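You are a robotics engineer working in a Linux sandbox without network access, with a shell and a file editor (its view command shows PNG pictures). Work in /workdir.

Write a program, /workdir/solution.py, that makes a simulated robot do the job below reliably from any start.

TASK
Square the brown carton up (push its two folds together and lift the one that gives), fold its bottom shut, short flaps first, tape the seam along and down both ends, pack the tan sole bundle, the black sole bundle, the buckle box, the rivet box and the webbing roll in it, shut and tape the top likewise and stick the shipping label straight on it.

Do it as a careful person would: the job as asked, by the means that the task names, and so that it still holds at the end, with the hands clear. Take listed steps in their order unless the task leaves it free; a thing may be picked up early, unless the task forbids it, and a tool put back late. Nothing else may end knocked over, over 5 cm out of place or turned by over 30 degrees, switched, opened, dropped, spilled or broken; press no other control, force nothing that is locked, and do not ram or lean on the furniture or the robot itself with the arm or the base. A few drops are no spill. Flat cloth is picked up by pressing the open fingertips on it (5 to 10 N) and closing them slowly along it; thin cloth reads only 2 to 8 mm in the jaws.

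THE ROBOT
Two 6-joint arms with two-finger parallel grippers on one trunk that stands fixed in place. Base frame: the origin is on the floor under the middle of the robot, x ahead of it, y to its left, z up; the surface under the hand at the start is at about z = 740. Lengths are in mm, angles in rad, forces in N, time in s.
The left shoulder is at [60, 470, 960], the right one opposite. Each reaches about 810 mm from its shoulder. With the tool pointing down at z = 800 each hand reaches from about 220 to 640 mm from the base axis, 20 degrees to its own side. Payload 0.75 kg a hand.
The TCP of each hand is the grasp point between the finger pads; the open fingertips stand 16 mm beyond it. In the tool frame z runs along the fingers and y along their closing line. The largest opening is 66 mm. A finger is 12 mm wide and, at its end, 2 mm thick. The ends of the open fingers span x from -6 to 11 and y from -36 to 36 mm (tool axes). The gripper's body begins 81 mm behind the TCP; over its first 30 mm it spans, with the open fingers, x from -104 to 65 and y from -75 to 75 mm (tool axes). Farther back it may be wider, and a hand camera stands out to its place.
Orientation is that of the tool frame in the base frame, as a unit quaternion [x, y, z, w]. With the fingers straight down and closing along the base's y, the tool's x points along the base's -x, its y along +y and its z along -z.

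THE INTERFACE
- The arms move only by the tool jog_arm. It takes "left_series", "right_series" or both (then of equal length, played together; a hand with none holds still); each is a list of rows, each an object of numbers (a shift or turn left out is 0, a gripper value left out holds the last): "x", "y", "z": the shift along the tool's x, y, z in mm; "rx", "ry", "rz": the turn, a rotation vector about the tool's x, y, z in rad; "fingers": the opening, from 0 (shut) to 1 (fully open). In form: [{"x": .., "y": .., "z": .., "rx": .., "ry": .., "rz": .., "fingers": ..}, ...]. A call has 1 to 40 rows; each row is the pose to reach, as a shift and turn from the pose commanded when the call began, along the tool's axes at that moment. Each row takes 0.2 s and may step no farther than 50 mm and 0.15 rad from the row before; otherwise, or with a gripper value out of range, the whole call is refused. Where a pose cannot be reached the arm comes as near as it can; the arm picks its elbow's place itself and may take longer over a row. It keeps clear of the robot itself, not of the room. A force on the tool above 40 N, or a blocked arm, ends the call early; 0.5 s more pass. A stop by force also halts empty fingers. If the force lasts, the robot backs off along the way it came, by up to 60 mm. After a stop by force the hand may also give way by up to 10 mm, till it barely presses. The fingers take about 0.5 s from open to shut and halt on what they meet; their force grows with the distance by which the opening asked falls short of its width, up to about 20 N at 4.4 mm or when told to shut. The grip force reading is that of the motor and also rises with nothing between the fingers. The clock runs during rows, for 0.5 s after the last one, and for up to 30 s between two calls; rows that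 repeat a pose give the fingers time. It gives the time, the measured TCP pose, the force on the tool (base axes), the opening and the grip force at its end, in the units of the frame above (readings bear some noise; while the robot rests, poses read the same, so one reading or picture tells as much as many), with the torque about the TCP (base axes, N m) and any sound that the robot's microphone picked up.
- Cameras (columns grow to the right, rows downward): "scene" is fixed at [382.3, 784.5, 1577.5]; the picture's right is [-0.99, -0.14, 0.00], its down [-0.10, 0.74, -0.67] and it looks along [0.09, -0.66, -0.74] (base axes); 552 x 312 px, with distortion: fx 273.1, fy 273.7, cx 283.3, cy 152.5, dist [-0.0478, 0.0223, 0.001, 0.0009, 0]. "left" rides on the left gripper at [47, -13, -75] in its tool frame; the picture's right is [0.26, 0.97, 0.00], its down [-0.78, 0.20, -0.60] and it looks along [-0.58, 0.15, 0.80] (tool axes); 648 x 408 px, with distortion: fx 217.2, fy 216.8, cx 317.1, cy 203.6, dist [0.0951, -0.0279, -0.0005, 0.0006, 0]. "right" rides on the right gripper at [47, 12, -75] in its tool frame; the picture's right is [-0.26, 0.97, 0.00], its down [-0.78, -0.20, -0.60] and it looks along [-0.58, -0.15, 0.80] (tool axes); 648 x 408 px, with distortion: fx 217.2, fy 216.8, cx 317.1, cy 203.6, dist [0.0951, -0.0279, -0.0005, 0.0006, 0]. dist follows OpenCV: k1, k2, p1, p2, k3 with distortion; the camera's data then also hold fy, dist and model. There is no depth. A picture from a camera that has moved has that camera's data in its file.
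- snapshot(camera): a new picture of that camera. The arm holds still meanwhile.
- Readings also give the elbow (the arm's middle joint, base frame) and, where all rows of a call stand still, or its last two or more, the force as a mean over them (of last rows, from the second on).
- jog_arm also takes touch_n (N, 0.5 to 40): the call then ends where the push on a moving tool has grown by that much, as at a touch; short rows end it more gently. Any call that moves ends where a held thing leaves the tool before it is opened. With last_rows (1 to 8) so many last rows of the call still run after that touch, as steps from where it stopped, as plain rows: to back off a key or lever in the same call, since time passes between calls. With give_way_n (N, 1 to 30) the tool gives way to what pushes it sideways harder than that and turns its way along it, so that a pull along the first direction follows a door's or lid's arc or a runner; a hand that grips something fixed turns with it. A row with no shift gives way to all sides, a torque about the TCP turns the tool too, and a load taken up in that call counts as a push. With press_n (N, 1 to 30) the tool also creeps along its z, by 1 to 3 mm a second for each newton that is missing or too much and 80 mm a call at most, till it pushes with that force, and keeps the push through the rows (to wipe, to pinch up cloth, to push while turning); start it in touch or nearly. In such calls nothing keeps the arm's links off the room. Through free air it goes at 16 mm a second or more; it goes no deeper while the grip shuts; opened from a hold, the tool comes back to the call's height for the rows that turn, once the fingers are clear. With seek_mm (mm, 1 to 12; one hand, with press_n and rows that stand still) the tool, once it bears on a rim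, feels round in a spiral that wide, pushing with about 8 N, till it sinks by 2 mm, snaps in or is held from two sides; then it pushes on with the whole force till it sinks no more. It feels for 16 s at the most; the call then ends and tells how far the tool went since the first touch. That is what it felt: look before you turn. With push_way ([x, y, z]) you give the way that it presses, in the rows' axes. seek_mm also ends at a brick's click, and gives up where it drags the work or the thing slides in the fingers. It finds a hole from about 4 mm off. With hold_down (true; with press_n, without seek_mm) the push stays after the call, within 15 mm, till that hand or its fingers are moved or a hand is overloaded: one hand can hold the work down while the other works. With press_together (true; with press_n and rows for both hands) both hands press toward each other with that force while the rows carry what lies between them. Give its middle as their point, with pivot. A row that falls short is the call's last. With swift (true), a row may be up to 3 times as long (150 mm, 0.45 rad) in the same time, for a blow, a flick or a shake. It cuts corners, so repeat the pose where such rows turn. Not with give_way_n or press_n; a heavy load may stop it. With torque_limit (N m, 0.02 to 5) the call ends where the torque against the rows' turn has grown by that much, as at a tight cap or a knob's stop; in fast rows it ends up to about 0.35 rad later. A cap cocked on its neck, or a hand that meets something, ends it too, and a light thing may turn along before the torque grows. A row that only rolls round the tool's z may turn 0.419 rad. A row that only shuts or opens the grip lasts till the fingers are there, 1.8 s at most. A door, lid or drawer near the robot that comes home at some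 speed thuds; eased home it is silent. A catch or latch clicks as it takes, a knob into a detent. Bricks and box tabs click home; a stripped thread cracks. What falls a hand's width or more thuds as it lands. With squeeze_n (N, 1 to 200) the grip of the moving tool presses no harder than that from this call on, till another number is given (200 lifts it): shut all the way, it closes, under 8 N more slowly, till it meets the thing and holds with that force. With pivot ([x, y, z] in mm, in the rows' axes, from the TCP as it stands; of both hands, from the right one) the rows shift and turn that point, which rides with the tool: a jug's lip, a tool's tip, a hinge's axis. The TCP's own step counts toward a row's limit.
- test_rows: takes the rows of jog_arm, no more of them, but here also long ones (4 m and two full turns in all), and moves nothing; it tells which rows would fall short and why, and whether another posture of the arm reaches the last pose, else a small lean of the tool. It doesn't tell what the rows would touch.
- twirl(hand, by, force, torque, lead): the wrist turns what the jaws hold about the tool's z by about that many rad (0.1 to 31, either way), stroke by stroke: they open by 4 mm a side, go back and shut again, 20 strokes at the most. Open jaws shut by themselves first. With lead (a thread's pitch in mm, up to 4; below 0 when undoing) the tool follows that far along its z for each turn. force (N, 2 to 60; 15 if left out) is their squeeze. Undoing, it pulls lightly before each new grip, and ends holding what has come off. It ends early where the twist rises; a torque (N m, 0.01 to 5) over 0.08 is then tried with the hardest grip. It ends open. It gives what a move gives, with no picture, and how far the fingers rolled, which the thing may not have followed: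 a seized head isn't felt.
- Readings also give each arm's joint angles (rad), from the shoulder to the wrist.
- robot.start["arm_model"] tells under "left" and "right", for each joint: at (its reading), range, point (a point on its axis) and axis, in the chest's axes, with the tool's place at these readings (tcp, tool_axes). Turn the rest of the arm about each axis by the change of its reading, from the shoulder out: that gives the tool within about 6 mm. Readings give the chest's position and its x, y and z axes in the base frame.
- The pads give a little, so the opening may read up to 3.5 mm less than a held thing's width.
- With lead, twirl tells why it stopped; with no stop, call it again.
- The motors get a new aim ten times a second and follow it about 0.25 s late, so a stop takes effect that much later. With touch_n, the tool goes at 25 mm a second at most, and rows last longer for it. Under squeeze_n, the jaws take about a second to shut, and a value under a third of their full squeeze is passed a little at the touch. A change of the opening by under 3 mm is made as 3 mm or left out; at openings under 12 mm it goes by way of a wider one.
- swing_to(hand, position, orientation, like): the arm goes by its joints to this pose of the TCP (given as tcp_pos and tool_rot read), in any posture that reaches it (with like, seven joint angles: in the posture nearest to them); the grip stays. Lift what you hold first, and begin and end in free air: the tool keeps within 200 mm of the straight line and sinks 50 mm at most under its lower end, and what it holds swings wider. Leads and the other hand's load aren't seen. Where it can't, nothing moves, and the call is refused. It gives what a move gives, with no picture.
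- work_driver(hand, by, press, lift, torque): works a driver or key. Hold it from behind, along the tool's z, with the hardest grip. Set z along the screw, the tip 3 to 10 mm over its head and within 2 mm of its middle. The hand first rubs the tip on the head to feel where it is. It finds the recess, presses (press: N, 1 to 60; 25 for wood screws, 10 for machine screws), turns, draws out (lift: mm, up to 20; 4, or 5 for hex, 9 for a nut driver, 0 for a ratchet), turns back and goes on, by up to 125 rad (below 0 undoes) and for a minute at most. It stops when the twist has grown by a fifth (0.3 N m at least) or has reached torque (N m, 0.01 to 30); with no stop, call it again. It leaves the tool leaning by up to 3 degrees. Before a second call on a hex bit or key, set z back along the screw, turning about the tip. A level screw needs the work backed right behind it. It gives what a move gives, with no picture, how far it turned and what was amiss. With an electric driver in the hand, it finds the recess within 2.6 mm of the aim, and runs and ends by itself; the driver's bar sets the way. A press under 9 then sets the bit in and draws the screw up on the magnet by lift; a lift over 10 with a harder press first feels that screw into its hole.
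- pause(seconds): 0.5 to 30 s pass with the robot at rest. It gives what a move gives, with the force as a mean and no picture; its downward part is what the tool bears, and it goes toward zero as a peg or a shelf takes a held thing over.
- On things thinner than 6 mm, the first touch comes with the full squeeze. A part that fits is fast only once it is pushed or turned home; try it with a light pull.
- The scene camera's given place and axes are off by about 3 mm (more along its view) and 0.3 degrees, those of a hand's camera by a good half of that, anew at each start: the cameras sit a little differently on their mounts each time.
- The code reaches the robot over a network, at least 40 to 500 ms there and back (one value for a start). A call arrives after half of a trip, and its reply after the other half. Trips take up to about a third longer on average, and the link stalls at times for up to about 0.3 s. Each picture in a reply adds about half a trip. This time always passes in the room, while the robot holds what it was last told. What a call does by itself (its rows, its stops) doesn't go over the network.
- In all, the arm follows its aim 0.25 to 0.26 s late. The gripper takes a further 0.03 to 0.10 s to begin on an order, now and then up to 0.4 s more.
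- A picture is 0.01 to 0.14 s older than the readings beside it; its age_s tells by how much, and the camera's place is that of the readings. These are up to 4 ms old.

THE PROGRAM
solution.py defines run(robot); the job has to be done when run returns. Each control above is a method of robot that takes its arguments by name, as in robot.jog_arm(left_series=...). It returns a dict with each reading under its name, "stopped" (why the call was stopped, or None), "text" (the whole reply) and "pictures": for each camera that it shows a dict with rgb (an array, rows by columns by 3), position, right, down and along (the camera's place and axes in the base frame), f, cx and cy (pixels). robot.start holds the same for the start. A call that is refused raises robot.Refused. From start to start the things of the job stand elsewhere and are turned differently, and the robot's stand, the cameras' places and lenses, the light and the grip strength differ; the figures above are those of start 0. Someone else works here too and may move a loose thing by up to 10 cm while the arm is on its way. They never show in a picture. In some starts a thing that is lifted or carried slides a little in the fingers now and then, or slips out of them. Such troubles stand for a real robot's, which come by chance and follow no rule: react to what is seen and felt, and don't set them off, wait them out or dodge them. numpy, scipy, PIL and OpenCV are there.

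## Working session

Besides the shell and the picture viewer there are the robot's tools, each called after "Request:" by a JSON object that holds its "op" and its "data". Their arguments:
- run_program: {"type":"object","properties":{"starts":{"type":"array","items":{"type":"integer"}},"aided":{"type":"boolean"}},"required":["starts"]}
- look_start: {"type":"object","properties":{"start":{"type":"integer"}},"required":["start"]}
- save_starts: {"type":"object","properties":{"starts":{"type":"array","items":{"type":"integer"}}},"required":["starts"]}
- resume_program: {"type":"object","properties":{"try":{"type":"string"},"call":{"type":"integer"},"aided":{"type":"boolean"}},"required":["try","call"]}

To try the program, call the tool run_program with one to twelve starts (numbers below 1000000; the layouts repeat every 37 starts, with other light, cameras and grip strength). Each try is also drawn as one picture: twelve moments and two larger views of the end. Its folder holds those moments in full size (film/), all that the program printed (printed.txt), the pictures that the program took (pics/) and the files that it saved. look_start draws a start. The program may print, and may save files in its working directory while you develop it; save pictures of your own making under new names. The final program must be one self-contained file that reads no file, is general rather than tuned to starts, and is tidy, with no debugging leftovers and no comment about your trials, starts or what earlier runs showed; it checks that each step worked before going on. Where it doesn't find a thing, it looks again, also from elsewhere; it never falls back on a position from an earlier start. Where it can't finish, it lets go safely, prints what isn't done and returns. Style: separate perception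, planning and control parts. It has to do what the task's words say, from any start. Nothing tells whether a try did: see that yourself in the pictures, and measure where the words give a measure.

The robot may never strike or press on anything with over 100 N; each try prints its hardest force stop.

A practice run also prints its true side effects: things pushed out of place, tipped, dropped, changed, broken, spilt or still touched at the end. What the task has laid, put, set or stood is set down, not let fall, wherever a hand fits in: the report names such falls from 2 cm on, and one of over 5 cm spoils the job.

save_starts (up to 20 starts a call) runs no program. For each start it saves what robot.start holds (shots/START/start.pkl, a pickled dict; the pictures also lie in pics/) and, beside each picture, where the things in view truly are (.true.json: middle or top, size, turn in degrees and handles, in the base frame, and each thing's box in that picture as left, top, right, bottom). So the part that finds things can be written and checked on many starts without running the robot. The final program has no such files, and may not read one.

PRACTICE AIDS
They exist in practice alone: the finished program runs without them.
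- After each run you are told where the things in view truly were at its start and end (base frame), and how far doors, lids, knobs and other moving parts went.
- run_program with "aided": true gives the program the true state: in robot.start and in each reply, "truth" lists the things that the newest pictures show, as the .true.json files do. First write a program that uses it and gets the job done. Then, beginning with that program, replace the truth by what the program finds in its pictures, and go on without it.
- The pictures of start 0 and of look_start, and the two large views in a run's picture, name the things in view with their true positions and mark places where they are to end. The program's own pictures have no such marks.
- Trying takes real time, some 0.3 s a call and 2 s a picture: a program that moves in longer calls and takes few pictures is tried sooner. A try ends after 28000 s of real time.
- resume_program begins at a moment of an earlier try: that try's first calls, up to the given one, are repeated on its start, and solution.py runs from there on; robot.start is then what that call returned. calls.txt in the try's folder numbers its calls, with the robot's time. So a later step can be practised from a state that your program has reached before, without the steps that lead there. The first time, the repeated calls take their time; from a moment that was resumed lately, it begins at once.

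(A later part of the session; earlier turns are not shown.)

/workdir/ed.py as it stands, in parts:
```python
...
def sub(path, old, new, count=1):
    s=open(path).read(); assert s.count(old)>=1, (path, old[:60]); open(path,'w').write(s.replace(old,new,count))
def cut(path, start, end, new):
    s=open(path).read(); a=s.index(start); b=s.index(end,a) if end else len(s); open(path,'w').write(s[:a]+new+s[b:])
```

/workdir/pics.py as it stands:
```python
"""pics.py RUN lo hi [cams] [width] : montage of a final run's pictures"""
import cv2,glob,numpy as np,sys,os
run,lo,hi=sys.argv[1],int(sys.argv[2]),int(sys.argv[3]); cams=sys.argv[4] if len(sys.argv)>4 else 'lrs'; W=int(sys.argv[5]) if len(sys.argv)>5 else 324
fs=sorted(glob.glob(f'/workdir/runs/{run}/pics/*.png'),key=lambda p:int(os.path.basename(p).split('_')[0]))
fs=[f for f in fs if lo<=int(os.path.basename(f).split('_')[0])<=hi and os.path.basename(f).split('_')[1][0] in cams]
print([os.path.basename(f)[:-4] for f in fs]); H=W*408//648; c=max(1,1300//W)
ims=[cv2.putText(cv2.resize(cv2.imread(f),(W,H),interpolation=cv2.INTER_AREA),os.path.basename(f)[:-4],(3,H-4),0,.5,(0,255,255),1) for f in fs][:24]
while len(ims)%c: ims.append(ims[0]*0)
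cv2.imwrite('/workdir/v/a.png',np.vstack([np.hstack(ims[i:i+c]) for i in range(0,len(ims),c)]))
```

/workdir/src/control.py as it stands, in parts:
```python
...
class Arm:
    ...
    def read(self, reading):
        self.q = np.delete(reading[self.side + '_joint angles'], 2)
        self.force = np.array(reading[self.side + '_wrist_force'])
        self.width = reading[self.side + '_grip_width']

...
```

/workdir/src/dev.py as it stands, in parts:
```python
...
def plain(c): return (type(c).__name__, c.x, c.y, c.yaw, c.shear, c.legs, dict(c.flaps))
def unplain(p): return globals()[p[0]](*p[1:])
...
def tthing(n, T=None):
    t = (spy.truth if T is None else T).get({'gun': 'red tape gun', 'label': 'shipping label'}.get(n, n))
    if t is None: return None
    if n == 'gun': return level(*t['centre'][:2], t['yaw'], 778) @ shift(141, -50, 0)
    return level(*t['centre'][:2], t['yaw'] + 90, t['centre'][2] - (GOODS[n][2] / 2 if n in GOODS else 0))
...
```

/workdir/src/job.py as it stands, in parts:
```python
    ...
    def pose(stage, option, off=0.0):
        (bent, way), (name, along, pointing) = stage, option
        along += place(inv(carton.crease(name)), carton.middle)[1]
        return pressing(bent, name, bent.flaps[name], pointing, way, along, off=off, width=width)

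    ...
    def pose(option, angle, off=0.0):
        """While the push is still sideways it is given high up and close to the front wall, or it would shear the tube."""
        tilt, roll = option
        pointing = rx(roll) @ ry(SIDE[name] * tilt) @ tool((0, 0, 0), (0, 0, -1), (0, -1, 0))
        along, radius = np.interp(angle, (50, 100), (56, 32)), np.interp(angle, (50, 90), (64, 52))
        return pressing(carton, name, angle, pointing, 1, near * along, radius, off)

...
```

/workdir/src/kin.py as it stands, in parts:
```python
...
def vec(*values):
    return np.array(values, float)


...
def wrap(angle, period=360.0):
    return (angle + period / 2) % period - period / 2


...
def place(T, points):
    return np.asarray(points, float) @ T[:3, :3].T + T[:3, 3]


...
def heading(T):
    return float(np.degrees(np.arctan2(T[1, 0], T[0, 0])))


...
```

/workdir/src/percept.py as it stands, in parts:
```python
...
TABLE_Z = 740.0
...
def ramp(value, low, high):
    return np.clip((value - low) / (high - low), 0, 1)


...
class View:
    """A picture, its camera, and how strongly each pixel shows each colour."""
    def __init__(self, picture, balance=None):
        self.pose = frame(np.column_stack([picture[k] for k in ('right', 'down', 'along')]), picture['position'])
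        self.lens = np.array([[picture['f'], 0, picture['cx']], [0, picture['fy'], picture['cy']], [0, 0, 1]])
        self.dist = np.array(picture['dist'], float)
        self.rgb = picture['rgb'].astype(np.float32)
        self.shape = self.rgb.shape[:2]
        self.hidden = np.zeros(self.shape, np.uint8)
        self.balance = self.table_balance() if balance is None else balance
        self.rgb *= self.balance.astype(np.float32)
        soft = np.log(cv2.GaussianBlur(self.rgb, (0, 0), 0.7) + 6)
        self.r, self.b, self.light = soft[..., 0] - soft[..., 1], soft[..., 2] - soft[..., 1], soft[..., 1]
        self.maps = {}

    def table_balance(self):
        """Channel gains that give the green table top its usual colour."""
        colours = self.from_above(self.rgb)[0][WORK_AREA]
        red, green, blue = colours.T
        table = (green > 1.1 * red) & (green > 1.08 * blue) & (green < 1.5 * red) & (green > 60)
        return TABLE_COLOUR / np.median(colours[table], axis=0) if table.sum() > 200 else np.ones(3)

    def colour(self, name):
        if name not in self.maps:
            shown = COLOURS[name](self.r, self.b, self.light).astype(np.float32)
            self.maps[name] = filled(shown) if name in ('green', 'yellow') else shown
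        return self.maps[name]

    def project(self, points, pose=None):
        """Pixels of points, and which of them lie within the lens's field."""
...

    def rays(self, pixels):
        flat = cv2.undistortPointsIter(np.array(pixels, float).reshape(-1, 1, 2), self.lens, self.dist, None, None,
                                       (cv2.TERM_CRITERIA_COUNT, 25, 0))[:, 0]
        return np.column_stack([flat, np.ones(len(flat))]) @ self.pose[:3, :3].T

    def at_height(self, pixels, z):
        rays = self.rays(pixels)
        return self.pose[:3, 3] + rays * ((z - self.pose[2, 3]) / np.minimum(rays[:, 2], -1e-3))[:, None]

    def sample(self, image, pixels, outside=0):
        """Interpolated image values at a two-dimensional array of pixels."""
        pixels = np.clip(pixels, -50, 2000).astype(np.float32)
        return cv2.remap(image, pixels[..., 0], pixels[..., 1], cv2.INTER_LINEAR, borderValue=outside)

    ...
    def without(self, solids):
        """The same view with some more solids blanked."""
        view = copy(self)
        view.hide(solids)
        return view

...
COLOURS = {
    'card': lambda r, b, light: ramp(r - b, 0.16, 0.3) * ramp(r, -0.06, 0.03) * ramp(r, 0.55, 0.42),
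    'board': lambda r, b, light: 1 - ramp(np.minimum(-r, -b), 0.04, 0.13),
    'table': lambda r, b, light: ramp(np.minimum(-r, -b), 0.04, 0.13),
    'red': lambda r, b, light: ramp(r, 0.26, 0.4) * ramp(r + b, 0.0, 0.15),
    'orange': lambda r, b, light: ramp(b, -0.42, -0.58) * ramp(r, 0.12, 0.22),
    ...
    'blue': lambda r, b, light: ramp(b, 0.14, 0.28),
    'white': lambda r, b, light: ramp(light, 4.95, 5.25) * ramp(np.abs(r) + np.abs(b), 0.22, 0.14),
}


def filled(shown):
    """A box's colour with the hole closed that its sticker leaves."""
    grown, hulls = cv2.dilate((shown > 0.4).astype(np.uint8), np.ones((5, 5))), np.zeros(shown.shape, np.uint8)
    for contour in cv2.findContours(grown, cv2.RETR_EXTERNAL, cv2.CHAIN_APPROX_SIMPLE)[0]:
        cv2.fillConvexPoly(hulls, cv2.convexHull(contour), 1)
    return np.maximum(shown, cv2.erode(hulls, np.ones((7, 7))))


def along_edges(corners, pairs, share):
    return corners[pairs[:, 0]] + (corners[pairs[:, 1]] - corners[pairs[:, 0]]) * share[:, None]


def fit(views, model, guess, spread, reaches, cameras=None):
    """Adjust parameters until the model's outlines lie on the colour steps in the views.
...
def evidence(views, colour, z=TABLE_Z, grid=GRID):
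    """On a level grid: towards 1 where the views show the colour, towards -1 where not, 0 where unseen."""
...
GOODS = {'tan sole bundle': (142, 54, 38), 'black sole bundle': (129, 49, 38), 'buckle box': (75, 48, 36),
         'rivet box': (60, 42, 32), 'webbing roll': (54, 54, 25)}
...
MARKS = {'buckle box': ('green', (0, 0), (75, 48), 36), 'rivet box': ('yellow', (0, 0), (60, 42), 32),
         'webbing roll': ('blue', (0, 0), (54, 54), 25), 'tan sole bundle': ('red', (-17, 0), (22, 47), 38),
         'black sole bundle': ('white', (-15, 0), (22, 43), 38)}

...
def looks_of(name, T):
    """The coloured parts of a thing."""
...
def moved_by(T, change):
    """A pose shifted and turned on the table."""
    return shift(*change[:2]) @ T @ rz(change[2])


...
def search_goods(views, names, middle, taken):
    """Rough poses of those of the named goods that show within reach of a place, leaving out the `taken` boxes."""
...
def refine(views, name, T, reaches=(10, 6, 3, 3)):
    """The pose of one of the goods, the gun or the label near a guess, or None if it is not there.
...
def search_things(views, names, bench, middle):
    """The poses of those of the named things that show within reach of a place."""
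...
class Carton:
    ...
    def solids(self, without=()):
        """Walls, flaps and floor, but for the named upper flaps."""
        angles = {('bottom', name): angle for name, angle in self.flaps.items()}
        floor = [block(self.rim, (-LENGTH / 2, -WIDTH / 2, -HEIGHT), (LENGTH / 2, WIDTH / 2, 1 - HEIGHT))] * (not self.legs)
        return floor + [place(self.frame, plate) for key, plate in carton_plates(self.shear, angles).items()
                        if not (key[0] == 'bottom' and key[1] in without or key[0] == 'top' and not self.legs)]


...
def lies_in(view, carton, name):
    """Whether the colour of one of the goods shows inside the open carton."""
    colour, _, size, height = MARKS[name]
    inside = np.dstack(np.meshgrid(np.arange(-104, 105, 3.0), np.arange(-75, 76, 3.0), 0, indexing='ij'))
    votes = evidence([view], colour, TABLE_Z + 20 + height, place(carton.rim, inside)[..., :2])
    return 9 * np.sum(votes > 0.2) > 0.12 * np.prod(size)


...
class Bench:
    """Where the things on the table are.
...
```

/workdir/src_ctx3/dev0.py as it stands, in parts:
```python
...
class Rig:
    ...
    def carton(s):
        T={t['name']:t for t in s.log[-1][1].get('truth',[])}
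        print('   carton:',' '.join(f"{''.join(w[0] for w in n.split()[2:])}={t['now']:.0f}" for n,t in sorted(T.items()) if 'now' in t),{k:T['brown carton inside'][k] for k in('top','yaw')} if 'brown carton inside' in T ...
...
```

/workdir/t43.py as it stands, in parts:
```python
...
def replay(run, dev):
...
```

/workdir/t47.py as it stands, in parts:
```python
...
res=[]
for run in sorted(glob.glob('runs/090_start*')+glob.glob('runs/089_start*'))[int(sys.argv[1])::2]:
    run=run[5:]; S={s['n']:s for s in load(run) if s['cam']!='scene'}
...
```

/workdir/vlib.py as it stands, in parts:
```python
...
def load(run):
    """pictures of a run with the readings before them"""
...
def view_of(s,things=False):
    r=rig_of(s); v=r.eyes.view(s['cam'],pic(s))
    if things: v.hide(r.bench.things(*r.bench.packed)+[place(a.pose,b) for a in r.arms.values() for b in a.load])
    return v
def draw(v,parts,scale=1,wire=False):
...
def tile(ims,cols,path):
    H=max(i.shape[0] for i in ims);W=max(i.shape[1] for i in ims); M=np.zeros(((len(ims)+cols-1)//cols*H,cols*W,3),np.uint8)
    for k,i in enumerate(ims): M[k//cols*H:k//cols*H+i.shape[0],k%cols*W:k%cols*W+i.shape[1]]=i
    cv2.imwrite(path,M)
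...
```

```bash
cd /workdir && cat > t48.py <<'E'
"""cache the survey's steep right views (with calibration) of unaided runs"""
import sys,pickle,vlib,t43,os
from vlib import *
class Done(Exception): pass
os.makedirs('cache',exist_ok=True)
for run in sys.argv[1:]:
    got={}
    orig=vlib.__dict__.setdefault('_st',vlib.search_things)
    def st(views,names,bench,middle):
        got['gun' in names]=([(v.rgb.copy(),v.pose.copy(),v.lens,v.dist,v.hidden.copy(),v.balance) for v in views],dict(edge=bench.edge,**bench.boards),plain(bench.carton),middle)
        if len(got)==2: raise Done
        return {}
    vlib.search_things=st
    try: t43.replay(run,'090_start'+sorted(r for r in os.listdir('runs') if r.startswith('090_'))[0][9:])
    except Done: pickle.dump(got,open(f'cache/{run}.pkl','wb'))
    except Exception as e: print(run,'ERR',repr(e))
E
export OMP_NUM_THREADS=1 OPENBLAS_NUM_THREADS=1; nproc; time (ls runs | grep '^09[167]_' | xargs -P 2 -n 6 python3 t48.py); ls cache | wc -l
```

```text
1
36
real	3m4.362s
user	5m57.518s
sys	0m2.376s
```

```bash
cd /workdir && cat > t49.py <<'E'
"""search_things on the cached steep views against the layouts"""
from vlib import *
import os
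LAY=pickle.load(open('layouts.pkl','rb'))
def mk(t,gain=1.0):
    rgb,pose,lens,dist,hidden,bal=t
    raw=np.clip(rgb/bal*gain,0,255)
    v=View(dict(rgb=raw,right=pose[:3,0],down=pose[:3,1],along=pose[:3,2],position=pose[:3,3],f=lens[0,0],fy=lens[1,1],cx=lens[0,2],cy=lens[1,2],dist=dist),bal/gain if gain!=1 else bal); v.hidden=hidden; return v
def case(run,gun=False,gain=1.0):
    vs,b,c,mid=pickle.load(open(f'cache/{run}.pkl','rb'))[gun]
    bench=Bench(dict(b,flat=np.eye(4))); bench.carton=unplain(c)
    return [mk(t,gain) for t in vs],bench,mid,LAY[int(run.split('start')[1])%37]
if __name__=='__main__':
  gain=float(sys.argv[1]) if len(sys.argv)>1 else 1.0; bad=0
  for run in sorted(f[:-4] for f in os.listdir('cache')):
    views,bench,mid,L=case(run,gain=gain); out=[]
    for tag,vs,ns in (('both',views,[list(GOODS)]),('one',views[:1],[[n] for n in GOODS])):
        found={}
        for names in ns: found.update(search_things(vs,names,bench,mid))
        for n in GOODS:
            if n not in found: out.append(f'{tag}:{n[:5]} none'); continue
            d=np.linalg.norm((found[n]-L[n])[:2,3]); a=0 if 'roll' in n else abs(wrap(heading(found[n])-heading(L[n]),180))
            if d>9 or a>9: out.append(f'{tag}:{n[:5]} {d:.0f}mm {a:.0f}°')
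    if out: print(run[4:],f'bal {views[0].balance[1]:.2f}',out)
E
python3 t49.py
```

```text
start300 bal 1.10 ['one:buckl 11mm 10°']
start303 bal 1.09 ['both:buckl none', 'one:rivet none']
start306 bal 1.00 ['one:buckl 10mm 7°', 'one:rivet none']
start309 bal 1.14 ['one:buckl none', 'one:rivet none']
start312 bal 0.99 ['one:rivet none']
start314 bal 0.77 ['both:buckl 11mm 13°', 'one:buckl none', 'one:rivet none']
start315 bal 0.87 ['both:buckl 14mm 0°', 'one:buckl none', 'one:rivet none']
start321 bal 1.06 ['both:buckl none', 'one:buckl none', 'one:rivet none']
start324 bal 1.03 ['both:buckl 7mm 17°', 'one:buckl none', 'one:rivet none']
start327 bal 0.96 ['both:buckl none', 'one:buckl none', 'one:rivet none']
start330 bal 0.99 ['both:buckl 12mm 6°', 'one:rivet none']
start372 bal 0.84 ['one:buckl none', 'one:rivet none']
start375 bal 0.89 ['one:rivet none']
start378 bal 0.91 ['one:rivet none']
start381 bal 1.14 ['one:rivet none']
start384 bal 0.90 ['both:buckl 10mm 8°', 'one:buckl none', 'one:rivet none']
start387 bal 0.89 ['one:rivet none']
start390 bal 0.88 ['both:buckl none', 'one:buckl none', 'one:rivet none']
start393 bal 1.06 ['one:buckl none', 'one:rivet none']
start396 bal 0.96 ['one:rivet none']
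start399 bal 0.89 ['one:buckl 8mm 9°', 'one:rivet none']
start402 bal 1.01 ['one:buckl none', 'one:rivet none']
start408 bal 1.06 ['one:rivet none']
start410 bal 0.92 ['both:rivet none', 'one:rivet none']
start413 bal 0.89 ['one:rivet none']
start416 bal 0.96 ['one:rivet none']
start419 bal 0.94 ['one:rivet none']
start422 bal 0.74 ['both:black 146mm 12°', 'both:buckl none', 'both:rivet none', 'one:black none', 'one:rivet none']
start428 bal 1.14 ['one:buckl 11mm 2°', 'one:rivet none']
start431 bal 1.01 ['one:buckl none', 'one:rivet none']
start434 bal 0.89 ['one:rivet none']
start437 bal 0.98 ['one:rivet none']
start440 bal 1.00 ['one:buckl none', 'one:rivet none']
start442 bal 1.00 ['one:rivet none']
```

```bash
cd /workdir && sed -n '/    def outline/,/^COLOURS/p' src/percept.py | head -75; cat > t50.py <<'E'
from t49 import *
ims=[]
for run in ('096_start375','097_start422','091_start321','096_start390'):
    views,bench,mid,L=case(run); v=views[0].without(bench.carton.solids())
    for n in ('rivet box','buckle box'):
        f=search_goods([v],[n],mid,[]); T=f.get(n)
        ch,tally=fit([v],lambda c:looks_of(n,moved_by(L[n],c)),np.zeros(3),vec(8,8,6),(10,6,3,3))
        print(run,n,None if T is None else ((T-L[n])[:2,3].round(),round(wrap(heading(T)-heading(L[n]),180))),'from truth',ch.round(),tally.ravel())
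    u=v.project(L['rivet box'][None,:3,3]+(0,0,20))[0][0].astype(int); sl=np.s_[u[1]-45:u[1]+35,u[0]-70:u[0]+90]
    im=draw(v,[p for n in ('rivet box','buckle box') for p in looks_of(n,L[n])],scale=3)[3*sl[0].start:3*sl[0].stop,3*sl[1].start:3*sl[1].stop]
    m=np.dstack([v.colour('white'),v.colour('green'),v.colour('yellow')])[sl]; ims+=[im,cv2.resize((255*m).astype(np.uint8),None,fx=3,fy=3,interpolation=cv2.INTER_NEAREST)]
tile([ims[i] for i in (0,2,4,6,1,3,5,7)],4,'v/a.png')
im=cv2.imread('v/a.png'); cv2.imwrite('v/a.png',cv2.resize(im,None,fx=.75,fy=.75,interpolation=cv2.INTER_AREA))
E
python3 t50.py
```

```text
    def outline(self, solids, spacing=7.0):
        """Points on the joint outline of some boxes and discs, as weights of their corners, with outward normals."""
        corners, ends = np.concatenate(solids), edges_of(solids)
        pixels = np.clip(self.project(corners)[0], -200, 900)
        counts = np.clip(np.linalg.norm(pixels[ends[:, 0]] - pixels[ends[:, 1]], axis=1) / spacing + 0.6, 0, 40).astype(int)
        pairs = np.repeat(ends, counts, axis=0)
        if not len(pairs):
            return pairs, np.zeros(0), np.zeros((0, 2))
        share = np.concatenate([(np.arange(n) + 0.5) / n for n in counts if n])
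        (here, ahead), (on, _) = (self.project(along_edges(corners, pairs, share + d)) for d in (0, 0.002))
        normal = (on - here)[:, ::-1] * [1, -1]
        normal /= np.linalg.norm(normal, axis=1, keepdims=True) + 1e-9
        covered = np.zeros(self.shape, np.uint8)
        for solid in solids:
            self.paint(covered, solid, 255)
        sides = self.sample(covered, here[:, None] + normal[:, None] * vec(-2, 2)[:, None]).astype(float)
        normal *= np.sign(sides[:, 0] - sides[:, 1])[:, None]
        keep = (ahead & (np.abs(sides[:, 0] - sides[:, 1]) > 200)
                & (self.sample(self.hidden, here[:, None], 1)[:, 0] == 0))
        outermost = keep.copy()
        for k in np.flatnonzero(keep):
            gap = (here[keep] - here[k])
            outward = gap @ normal[k]
            beside = np.abs(gap @ (normal[k, ::-1] * [1, -1])) < spacing
            outermost[k] = not np.any(beside & (outward > 0.05) & (outward < 4) & (normal[keep] @ normal[k] > 0.99)
                                      & np.any(pairs[keep] != pairs[k], axis=1))
        return pairs[outermost], share[outermost], normal[outermost]

    def find_steps(self, colour, pixels, normal, reach):
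        """Where the colour ends along each normal, and whether that step is clear."""
        side = max(3, min(int(reach) // 2, 8))
        steps = np.arange(-reach - side, reach + side + 1)
        line = pixels[:, None] + normal[:, None] * steps[:, None]
        seen = self.sample(self.hidden, line, 1) == 0
        level = np.cumsum(np.pad((self.sample(self.colour(colour), line) - 0.5) * seen, ((0, 0), (1, 0))), axis=1)
        cut = np.arange(side, len(steps) - side + 1)
        contrast = (2 * level[:, cut] - level[:, cut - side] - level[:, cut + side]) / side
        best = (contrast - 0.25 * ((steps[cut] - 0.5) / reach) ** 2).argmax(axis=1)
        rough = pixels + normal * (steps[cut][best] - 0.5)[:, None]
        strip = self.sample(self.rgb, rough[:, None] + normal[:, None] * np.arange(-3, 3.1, 0.5)[:, None])
        inner, outer = strip[:, :2].mean(axis=1), strip[:, -2:].mean(axis=1)
        step = inner - outer
        mix = np.einsum('nkc,nc->nk', strip[:, 2:-2] - outer[:, None], step) / ((step ** 2).sum(axis=1)[:, None] + 1)
        fine = np.clip((np.clip(mix, -0.2, 1.2) - 0.5).sum(axis=1) * 0.5, -1.5, 1.5)
        return rough + normal * fine[:, None], contrast[np.arange(len(best)), best] > 0.6


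COLOURS = {
096_start375 rivet box (array([-18.,  -2.]), -73) from truth [ 6. -2.  0.] [21. 16.]
096_start375 buckle box (array([ 1., -5.]), 5) from truth [6. 0. 1.] [19. 16.]
097_start422 rivet box None from truth [ 3.  1. -0.] [20.  6.]
097_start422 buckle box (array([-3., -3.]), 1) from truth [3. 2. 0.] [12.  6.]
091_start321 rivet box None from truth [-2.  4.  0.] [21. 15.]
091_start321 buckle box (array([-6., -6.]), -12) from truth [-2.  3. -1.] [13.  7.]
096_start390 rivet box None from truth [3. 2. 0.] [21. 15.]
096_start390 buckle box (array([-4., -3.]), 5) from truth [ 2.  4. -0.] [12.  7.]
```

View /workdir/v/a.png

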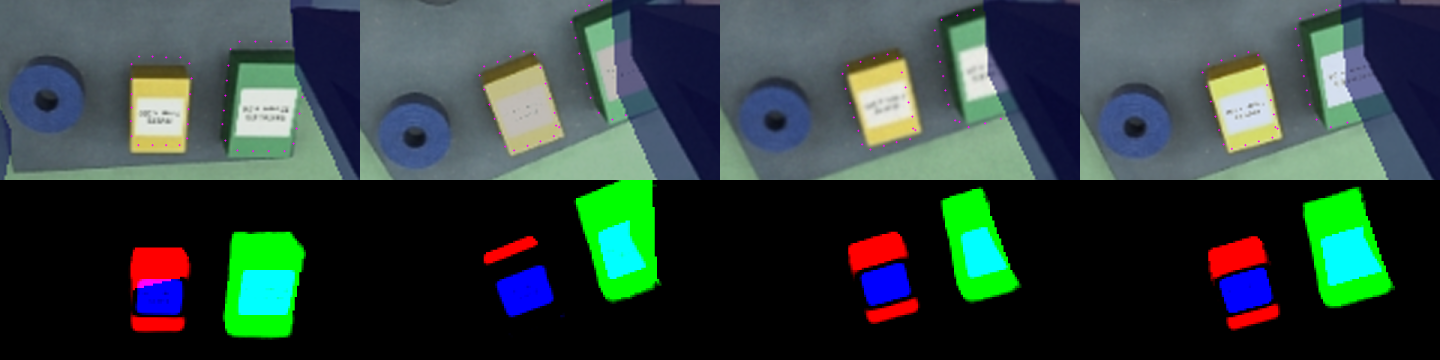

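```bash
cd /workdir && cat > t51.py <<'E'
from t49 import *
def val(v,P):
    px=v.project(np.array(P))[0][None]; ok=v.sample(v.hidden,px,1)[0]==0
    return np.median(np.dstack([v.sample(x,px) for x in (v.r,v.b,v.light)])[0][ok],axis=0) if ok.any() else np.zeros(3)*np.nan
np.set_printoptions(precision=2,suppress=True,linewidth=220)
rows=[]
for run in sorted(f[:-4] for f in os.listdir('cache')):
    views,bench,mid,L=case(run); v=views[0]; P={}
    for n in GOODS:
        ch,_=fit(views,lambda c:looks_of(n,moved_by(L[n],c)),np.zeros(3),vec(8,8,6),(10,6,3,3)); P[n]=moved_by(L[n],ch)
    R=[val(v,place(P['rivet box'],[(x,y,32) for x in (-23,23) for y in (-12,0,12)])),val(v,place(P['buckle box'],[(x,y,36) for x in (-29,29) for y in (-12,0,12)])),
       val(v,place(P['tan sole bundle'],[(x,y,38) for x in (10,25,40) for y in (-10,0,10)])),val(v,place(bench.carton.frame,[(x,-170,12) for x in range(-100,100,20)])),
       val(v,place(P['black sole bundle'],[(x,y,38) for x in (-38,-33,4,9) for y in (-10,0,10)])),val(v,place(P['black sole bundle'],[(x,y,38) for x in (-20,-15,-10) for y in (-16,-12,12,16)]))]
    rows.append(np.r_[v.balance[1],np.concatenate(R)])
rows=np.array(rows); rows=rows[rows[:,0].argsort()]
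print('bal | rivet | buckle | tan | card | black | band')
for r in np.r_[rows[:6],rows[-2:]]: print(r[0].round(2),*r[1:].reshape(-1,3))
print('min',*np.nanmin(rows,0)[1:].reshape(-1,3)); print('max',*np.nanmax(rows,0)[1:].reshape(-1,3))
E
python3 t51.py
```

```text
bal | rivet | buckle | tan | card | black | band
0.74 [ 0.02 -0.34  5.27] [-0.42 -0.29  5.27] [ 0.02 -0.13  5.27] [ 0.12 -0.29  5.13] [-0.07  0.02  4.74] [ 0.02 -0.03  5.27]
0.77 [-0.   -0.51  5.3 ] [-0.46 -0.32  5.22] [ 0.01 -0.17  5.29] [nan nan nan] [-0.07  0.02  4.7 ] [-0.   -0.01  5.3 ]
0.84 [-0.07 -0.51  5.39] [-0.49 -0.33  5.21] [ 0.06 -0.17  5.24] [ 0.13 -0.29  5.09] [-0.06  0.02  4.81] [-0.07  0.01  5.39]
0.87 [-0.03 -0.72  5.39] [-0.49 -0.34  5.18] [ 0.08 -0.17  5.2 ] [ 0.14 -0.31  5.04] [-0.06  0.03  4.68] [-0.06 -0.02  5.43]
0.88 [-0.03 -0.66  5.42] [-0.47 -0.32  5.23] [ 0.08 -0.16  5.29] [ 0.14 -0.3   5.13] [-0.05  0.03  4.77] [-0.04  0.05  5.43]
0.89 [-0.02 -0.67  5.38] [-0.49 -0.33  5.18] [ 0.07 -0.15  5.22] [ 0.13 -0.31  5.08] [-0.06  0.02  4.72] [-0.05 -0.04  5.4 ]
1.14 [ 0.09 -0.8   5.34] [-0.5  -0.35  5.13] [ 0.09 -0.17  5.18] [ 0.15 -0.32  5.04] [-0.06  0.05  4.59] [-0.03 -0.04  5.43]
1.14 [ 0.1  -0.78  5.35] [-0.53 -0.36  5.14] [ 0.08 -0.18  5.19] [ 0.15 -0.32  5.02] [-0.06  0.03  4.69] [-0.01 -0.04  5.44]
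min [-0.07 -0.8   5.27] [-0.53 -0.36  5.11] [ 0.01 -0.22  4.99] [ 0.12 -0.33  5.01] [-0.09  0.02  4.56] [-0.07 -0.07  5.27]
max [ 0.1  -0.34  5.48] [-0.42 -0.29  5.28] [ 0.12 -0.13  5.34] [ 0.16 -0.28  5.2 ] [-0.05  0.06  4.86] [0.02 0.05 5.56]
```

```bash
cd /workdir && cat ed.py | head -12; python3 - <<'E'
from ed import *
sub(P,"""        self.balance = self.table_balance() if balance is None else balance
        self.rgb *= self.balance.astype(np.float32)
""","""        self.balance = self.table_balance() if balance is None else balance
        burnt = self.rgb[..., :2].min(axis=2) > 243
        self.rgb *= self.balance.astype(np.float32)
""")
sub(P,"""soft[..., 2] - soft[..., 1], soft[..., 1]
""","""soft[..., 2] - soft[..., 1], soft[..., 1]
        self.b += 2 * burnt * np.minimum(self.b + 0.2, 0)  # an overexposed yellow is deeper than it looks
""")
sub(P,"""            shown = COLOURS[name](self.r, self.b, self.light).astype(np.float32)
            self.maps[name] = filled(shown) if name in ('green', 'yellow') else shown
        return self.maps[name]
""","""            if name == 'band':
                shown = self.colour('white') * (1 - np.maximum(self.colour('green'), self.colour('yellow')))
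            else:
                shown = COLOURS[name](self.r, self.b, self.light).astype(np.float32)
            self.maps[name] = filled(shown, self.colour('white')) if name in ('green', 'yellow') else shown
        return self.maps[name]
""")
s=open(P).read(); a=s.index('def filled(shown)'); b=s.index('def along_edges')
open(P,'w').write(s[:a]+'''def filled(shown, white):
    """A box's colour with the gap closed that its white sticker leaves."""
    _, patches, sizes, _ = cv2.connectedComponentsWithStats((white > 0.4).astype(np.uint8))
    coloured, stickers = shown > 0.4, sizes[patches, cv2.CC_STAT_AREA] < 2000
    blobs = cv2.connectedComponents(cv2.dilate((coloured | stickers).astype(np.uint8), np.ones((5, 5))))[1][coloured]
    pixels, hulls = np.argwhere(coloured)[:, ::-1], np.zeros(shown.shape, np.uint8)
    for blob in np.unique(blobs):
        cv2.fillConvexPoly(hulls, cv2.convexHull(pixels[blobs == blob]), 1)
    return np.maximum(shown, cv2.erode(hulls, np.ones((3, 3))))


'''+s[b:])
sub(P,"'black sole bundle': ('white',","'black sole bundle': ('band',")
s=open(P).read(); a=s.index('    def at_height'); b=s.index('    def sample')
open(P,'w').write(s[:a]+s[b:])
E
grep -n "\.rays(\|at_height" src/{kin,percept,plan,control,job}.py; python3 t49.py; echo gain 1.12; python3 t49.py 1.12
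```

```text
K,P,L,C,J,D=(f'/workdir/src/{n}.py' for n in ('kin','percept','plan','control','job','dev'))
def sub(path, old, new, count=1):
    s=open(path).read(); assert s.count(old)>=1, (path, old[:60]); open(path,'w').write(s.replace(old,new,count))
def cut(path, start, end, new):
    s=open(path).read(); a=s.index(start); b=s.index(end,a) if end else len(s); open(path,'w').write(s[:a]+new+s[b:])
start300 bal 1.10 ['one:buckl 11mm 10°']
start303 bal 1.09 ['both:buckl none']
start306 bal 1.00 ['one:buckl 10mm 7°']
start309 bal 1.14 ['one:buckl none']
start315 bal 0.87 ['both:buckl 14mm 0°', 'one:buckl none']
start321 bal 1.06 ['both:buckl none', 'one:buckl none']
start324 bal 1.03 ['both:buckl 7mm 17°', 'one:buckl none']
start327 bal 0.96 ['both:buckl none', 'one:buckl none']
start330 bal 0.99 ['both:buckl 12mm 6°']
start372 bal 0.84 ['one:buckl none']
start384 bal 0.90 ['both:buckl 10mm 8°', 'one:buckl none']
start390 bal 0.88 ['both:buckl none', 'one:buckl none']
start393 bal 1.06 ['one:buckl none']
start399 bal 0.89 ['one:buckl 8mm 9°']
start402 bal 1.01 ['one:buckl none']
start422 bal 0.74 ['both:buckl none', 'one:black none']
start428 bal 1.14 ['one:buckl 11mm 2°']
start431 bal 1.01 ['one:buckl none']
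start440 bal 1.00 ['one:buckl none']
gain 1.12
start300 bal 0.98 ['one:buckl 11mm 10°']
start303 bal 0.97 ['both:buckl none']
start306 bal 0.89 ['one:buckl 10mm 7°']
start309 bal 1.02 ['one:buckl none']
start315 bal 0.78 ['both:buckl 14mm 0°', 'one:buckl none']
start321 bal 0.95 ['both:buckl none', 'one:buckl none']
start324 bal 0.92 ['both:buckl 7mm 17°', 'one:buckl none']
start327 bal 0.86 ['both:buckl none', 'one:buckl none']
start330 bal 0.88 ['both:buckl 12mm 6°']
start372 bal 0.75 ['one:buckl none']
start384 bal 0.81 ['one:buckl none']
start390 bal 0.78 ['both:buckl 14mm 0°', 'one:buckl none']
start393 bal 0.95 ['one:buckl none']
start399 bal 0.79 ['one:buckl 8mm 9°']
start402 bal 0.90 ['one:buckl none']
start422 bal 0.66 ['both:black 180mm 10°', 'both:buckl none', 'both:rivet none', 'one:buckl none', 'one:rivet none']
start428 bal 1.01 ['one:buckl 11mm 2°']
start431 bal 0.90 ['one:buckl none']
start440 bal 0.90 ['one:buckl none']
```

```bash
cd /workdir && python3 - <<'E'
from ed import *
cut(P,"    def rays(self","    def sample","")
cut(P,"            if name == 'band':","            self.maps[name] = filled","            shown = COLOURS[name](self.r, self.b, self.light).astype(np.float32)\n")
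sub(P,"""0.22, 0.14),
}""","""0.22, 0.14),
    'white on black': lambda r, b, light: (COLOURS['white'](r, b, light) + ramp(light, 4.9, 5.1)) / 2,
}""")
sub(P,"'black sole bundle': ('band',","'black sole bundle': ('white on black',")
E
for g in 1 1.12 1.25; do echo gain $g; python3 t49.py $g | sed "s/'[a-z]*:buckl[^']*',\? \?//g" | grep -v '\[\]'; done
```

```text
gain 1
gain 1.12
start422 bal 0.66 ['both:rivet none', 'one:rivet none']
gain 1.25
start372 bal 0.67 ['both:tan s none', 'one:tan s none', ]
start422 bal 0.59 ['both:tan s none', 'both:black none', 'both:rivet none', 'one:tan s none', 'one:rivet none']
```

```bash
cd /workdir && cat > t52.py <<'E'
"""close-up refine and lies_in on dev runs with truth"""
from vlib import *
import os,collections
res=collections.defaultdict(list); ins=collections.defaultdict(list)
names=('black sole bundle','buckle box','rivet box')
for run in sys.argv[1:]:
    S=load(run)
    for s in S:
        if s['cam']!='right' or not s['state'] or not s['state']['bench']: continue
        b=s['state']['bench']; holds=s['state']['arms']['right']['holds']
        if s['tag']=='pick_up' and not holds:
            tcp=np.array(s['reading']['right_tcp_pos'])
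            for n in names:
                if n in s['now'] and n not in b['packed'] and np.linalg.norm(tcp[:2]-s['now'][n]['centre'][:2])<35 and tcp[2]<900:
                    v=view_of(s); T=tthing(n); f=refine([v],n,moved_by(T,(4,-3,3)))
                    res[n].append(np.r_[(f-T)[:2,3],wrap(heading(f)-heading(T),180)] if f is not None else np.full(3,np.nan))
        if s['tag']=='put_in' and not holds and s['reading']['right_tcp_pos'][2]>850 and abs(s['reading']['right_tcp_pos'][1]-b['carton'][2])<120:
            v=view_of(s); c=unplain(b['carton'])
            for n in names:
                if n in s['truth']:
                    inside=n in b['packed'] or n in b.get('taken',{}) and n not in b['places']
                    if not inside or n not in b['packed']: ins[n,inside].append(lies_in(v,c,n))
for n,r in res.items():
    r=np.array(r); print(n,len(r),'none',np.isnan(r[:,0]).sum(),'rms',np.sqrt(np.nanmean(r**2,0)).round(1),'max',np.nanmax(abs(r),0).round(1))
print({k:f'{sum(v)}/{len(v)}' for k,v in sorted(ins.items())})
E
export OMP_NUM_THREADS=1 OPENBLAS_NUM_THREADS=1; R=$(ls runs | grep '^0\(86\|90\)_'); python3 t52.py $R; mkdir -p /tmp/old && cp src/percept.py /tmp/percept_new.py && cp keep/src_096/percept.py src/percept.py && python3 t52.py $R; cp /tmp/percept_new.py src/percept.py
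```

```text
black sole bundle 46 none 2 rms [3.7 2.  0.6] max [8.1 4.  1.9]
buckle box 43 none 0 rms [2.1 2.4 0.5] max [5.1 5.2 1.1]
rivet box 47 none 1 rms [2.6 2.5 0.4] max [6.7 5.7 1. ]
{('black sole bundle', False): '10/24', ('black sole bundle', True): '24/24', ('buckle box', False): '0/48', ('buckle box', True): '24/24', ('rivet box', False): '0/72', ('rivet box', True): '24/24'}
black sole bundle 46 none 3 rms [3.7 2.  0.6] max [8.1 3.9 1.7]
buckle box 43 none 0 rms [2.1 2.4 0.5] max [5.1 5.2 1.1]
rivet box 47 none 1 rms [2.6 2.5 0.4] max [6.7 5.7 1. ]
{('black sole bundle', False): '2/24', ('black sole bundle', True): '24/24', ('buckle box', False): '0/48', ('buckle box', True): '24/24', ('rivet box', False): '0/72', ('rivet box', True): '24/24'}
```

```bash
cd /workdir && cat > t53.py <<'E'
from vlib import *
import collections
out=collections.defaultdict(list)
for run in sys.argv[1:]:
    for s in load(run):
        if s['cam']!='right' or not s['state'] or not s['state']['bench']: continue
        b=s['state']['bench']; holds=s['state']['arms']['right']['holds']
        if s['tag']=='put_in' and not holds and s['reading']['right_tcp_pos'][2]>850 and abs(s['reading']['right_tcp_pos'][1]-b['carton'][2])<120:
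            v=view_of(s); c=unplain(b['carton'])
            for n in GOODS:
                inside=n in b['packed'] or n in b.get('taken',{}) and n not in b['places']
                if inside and n in b['packed']: continue
                colour,_,size,height=MARKS[n]
                grid=place(c.rim,np.dstack(np.meshgrid(np.arange(-104,105,3.0),np.arange(-75,76,3.0),0,indexing='ij')))[...,:2]
                votes=evidence([v],colour,TABLE_Z+20+height,grid)
                out[n,inside].append([9*np.sum(votes>t)/np.prod(size) for t in (0.2,0.5,0.65,0.74)])
np.set_printoptions(precision=2)
for k,r in sorted(out.items()): print(k,len(r),np.min(r,0) if k[1] else np.max(r,0))
E
export OMP_NUM_THREADS=1 OPENBLAS_NUM_THREADS=1; python3 t53.py $(ls runs | grep '^0\(85\|86\|90\)_')
```

```text
('black sole bundle', False) 34 [0.29 0.16 0.09 0.06]
('black sole bundle', True) 34 [0.47 0.22 0.11 0.07]
('buckle box', False) 68 [0. 0. 0. 0.]
('buckle box', True) 34 [0.26 0.25 0.25 0.24]
('rivet box', False) 102 [0. 0. 0. 0.]
('rivet box', True) 34 [0.88 0.86 0.84 0.84]
('tan sole bundle', True) 34 [0.8  0.77 0.76 0.74]
('webbing roll', False) 136 [0. 0. 0. 0.]
('webbing roll', True) 34 [0.82 0.79 0.77 0.76]
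```

```bash
cd /workdir && python3 - <<'E'
from ed import *
sub(P,"""    'white on black':""","""    'black': lambda r, b, light: ramp(light, 5.0, 4.8) * ramp(np.abs(r) + np.abs(b), 0.26, 0.18),
    'white on black':""")
s=open('t53.py').read().replace("colour,_,size,height=MARKS[n]","colour,_,size,height=MARKS[n]; colour=colour.split()[-1]").replace("for n in GOODS:","for n in ['black sole bundle']:")
open('t53.py','w').write(s)
E
export OMP_NUM_THREADS=1 OPENBLAS_NUM_THREADS=1; python3 t53.py $(ls runs | grep '^0\(85\|86\|90\)_')
```

```text
('black sole bundle', False) 34 [0.03 0.03 0.03 0.01]
('black sole bundle', True) 34 [2.17 2.03 1.92 1.87]
```

```bash
cd /workdir && python3 - <<'E'
from ed import *
sub(P,"""    colour, _, size, height = MARKS[name]
    inside =""","""    colour, _, size, height = MARKS[name]
    if name == 'black sole bundle':  # in there its band is no whiter than the gloss on the tan one
        colour, size = 'black', GOODS[name][:2]
    inside =""")
E
python3 - <<'E'
for run in ('097_start442','097_start437'):
    L=[l.split() for l in open(f'/workdir/runs/{run}/calls.txt')]; s=''; 
    k=''.join({'jog_arm':'j','snapshot':'S','pause':'P','swing_to':'W'}[l[3]] for l in L)
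    import re
    print(run,re.sub(r'j+',lambda m:str(len(m.group())),k))
E
python3 pics.py 097_start442 0 900 s 216 >/dev/null; python3 - <<'E'
import cv2,glob,os,numpy as np
fs=sorted(glob.glob('/workdir/runs/097_start442/pics/*_scene.png'))[4:]
print(len(fs))
ims=[cv2.putText(cv2.resize(cv2.imread(f)[20:260,150:430],(160,137),interpolation=cv2.INTER_AREA),os.path.basename(f)[:3],(3,132),0,.5,(0,255,255),1) for f in fs][:72]
while len(ims)%9: ims.append(ims[0]*0)
cv2.imwrite('/workdir/v/a.png',np.vstack([np.hstack(ims[i:i+9]) for i in range(0,len(ims),9)]))
E
```

```text
097_start442 1SSS1SS1SS1SSS1SS1SS1SSS1S1S1S1S5SSS19SSS4SSS20SSS22P8SSS5SS11SSS3SS8P7SSS1SS10P7SSS3SS12SS9P4P7SSS5SSS2P5SSS2S1S7S1S2SS15P13SSS2S1S7S1S4SS45SSS5SSS11SSS5SS11SSS5SSS2P5SSS3S1S8SS6S4S1S8SS6S4S1S11SSS3S1S2S1S9SS6S4S1S9SS6S4S1S9SS6S2SSS4SSS2P2P5SSS2SS8P7SSS2SS7P7SSS3SS12SS9P4P7SSS4SSS2P5SSS2S1S8S1S2SS44SSS1S14SS7SSS15SSS2
097_start437 1SSS1SS1SS1SSS1SS1SS1SSS1S1S1S1S5SSS19SSS5SSS21P8SSS3SS11SSS4SS10P7SSS1SS10P7SSS4SS14SS9P4P7SSS5SSS2P5SSS2S1S9S4SS43SSS5SSS11SSS5SS11SSS5SSS2P5SSS3S1S2S1S9SS6S4S1S12SS6S4S1S8SS6S4S1S9SS6S4S1S9SS6S2SSS5SSS2P2P5SSS4SS9P7SSS3SS7P7SSS2SS12SS9P4P7SSS5SSS2P5SSS2S1S7S4SS44SSS1S11SS7SSS15SSS2
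49
```

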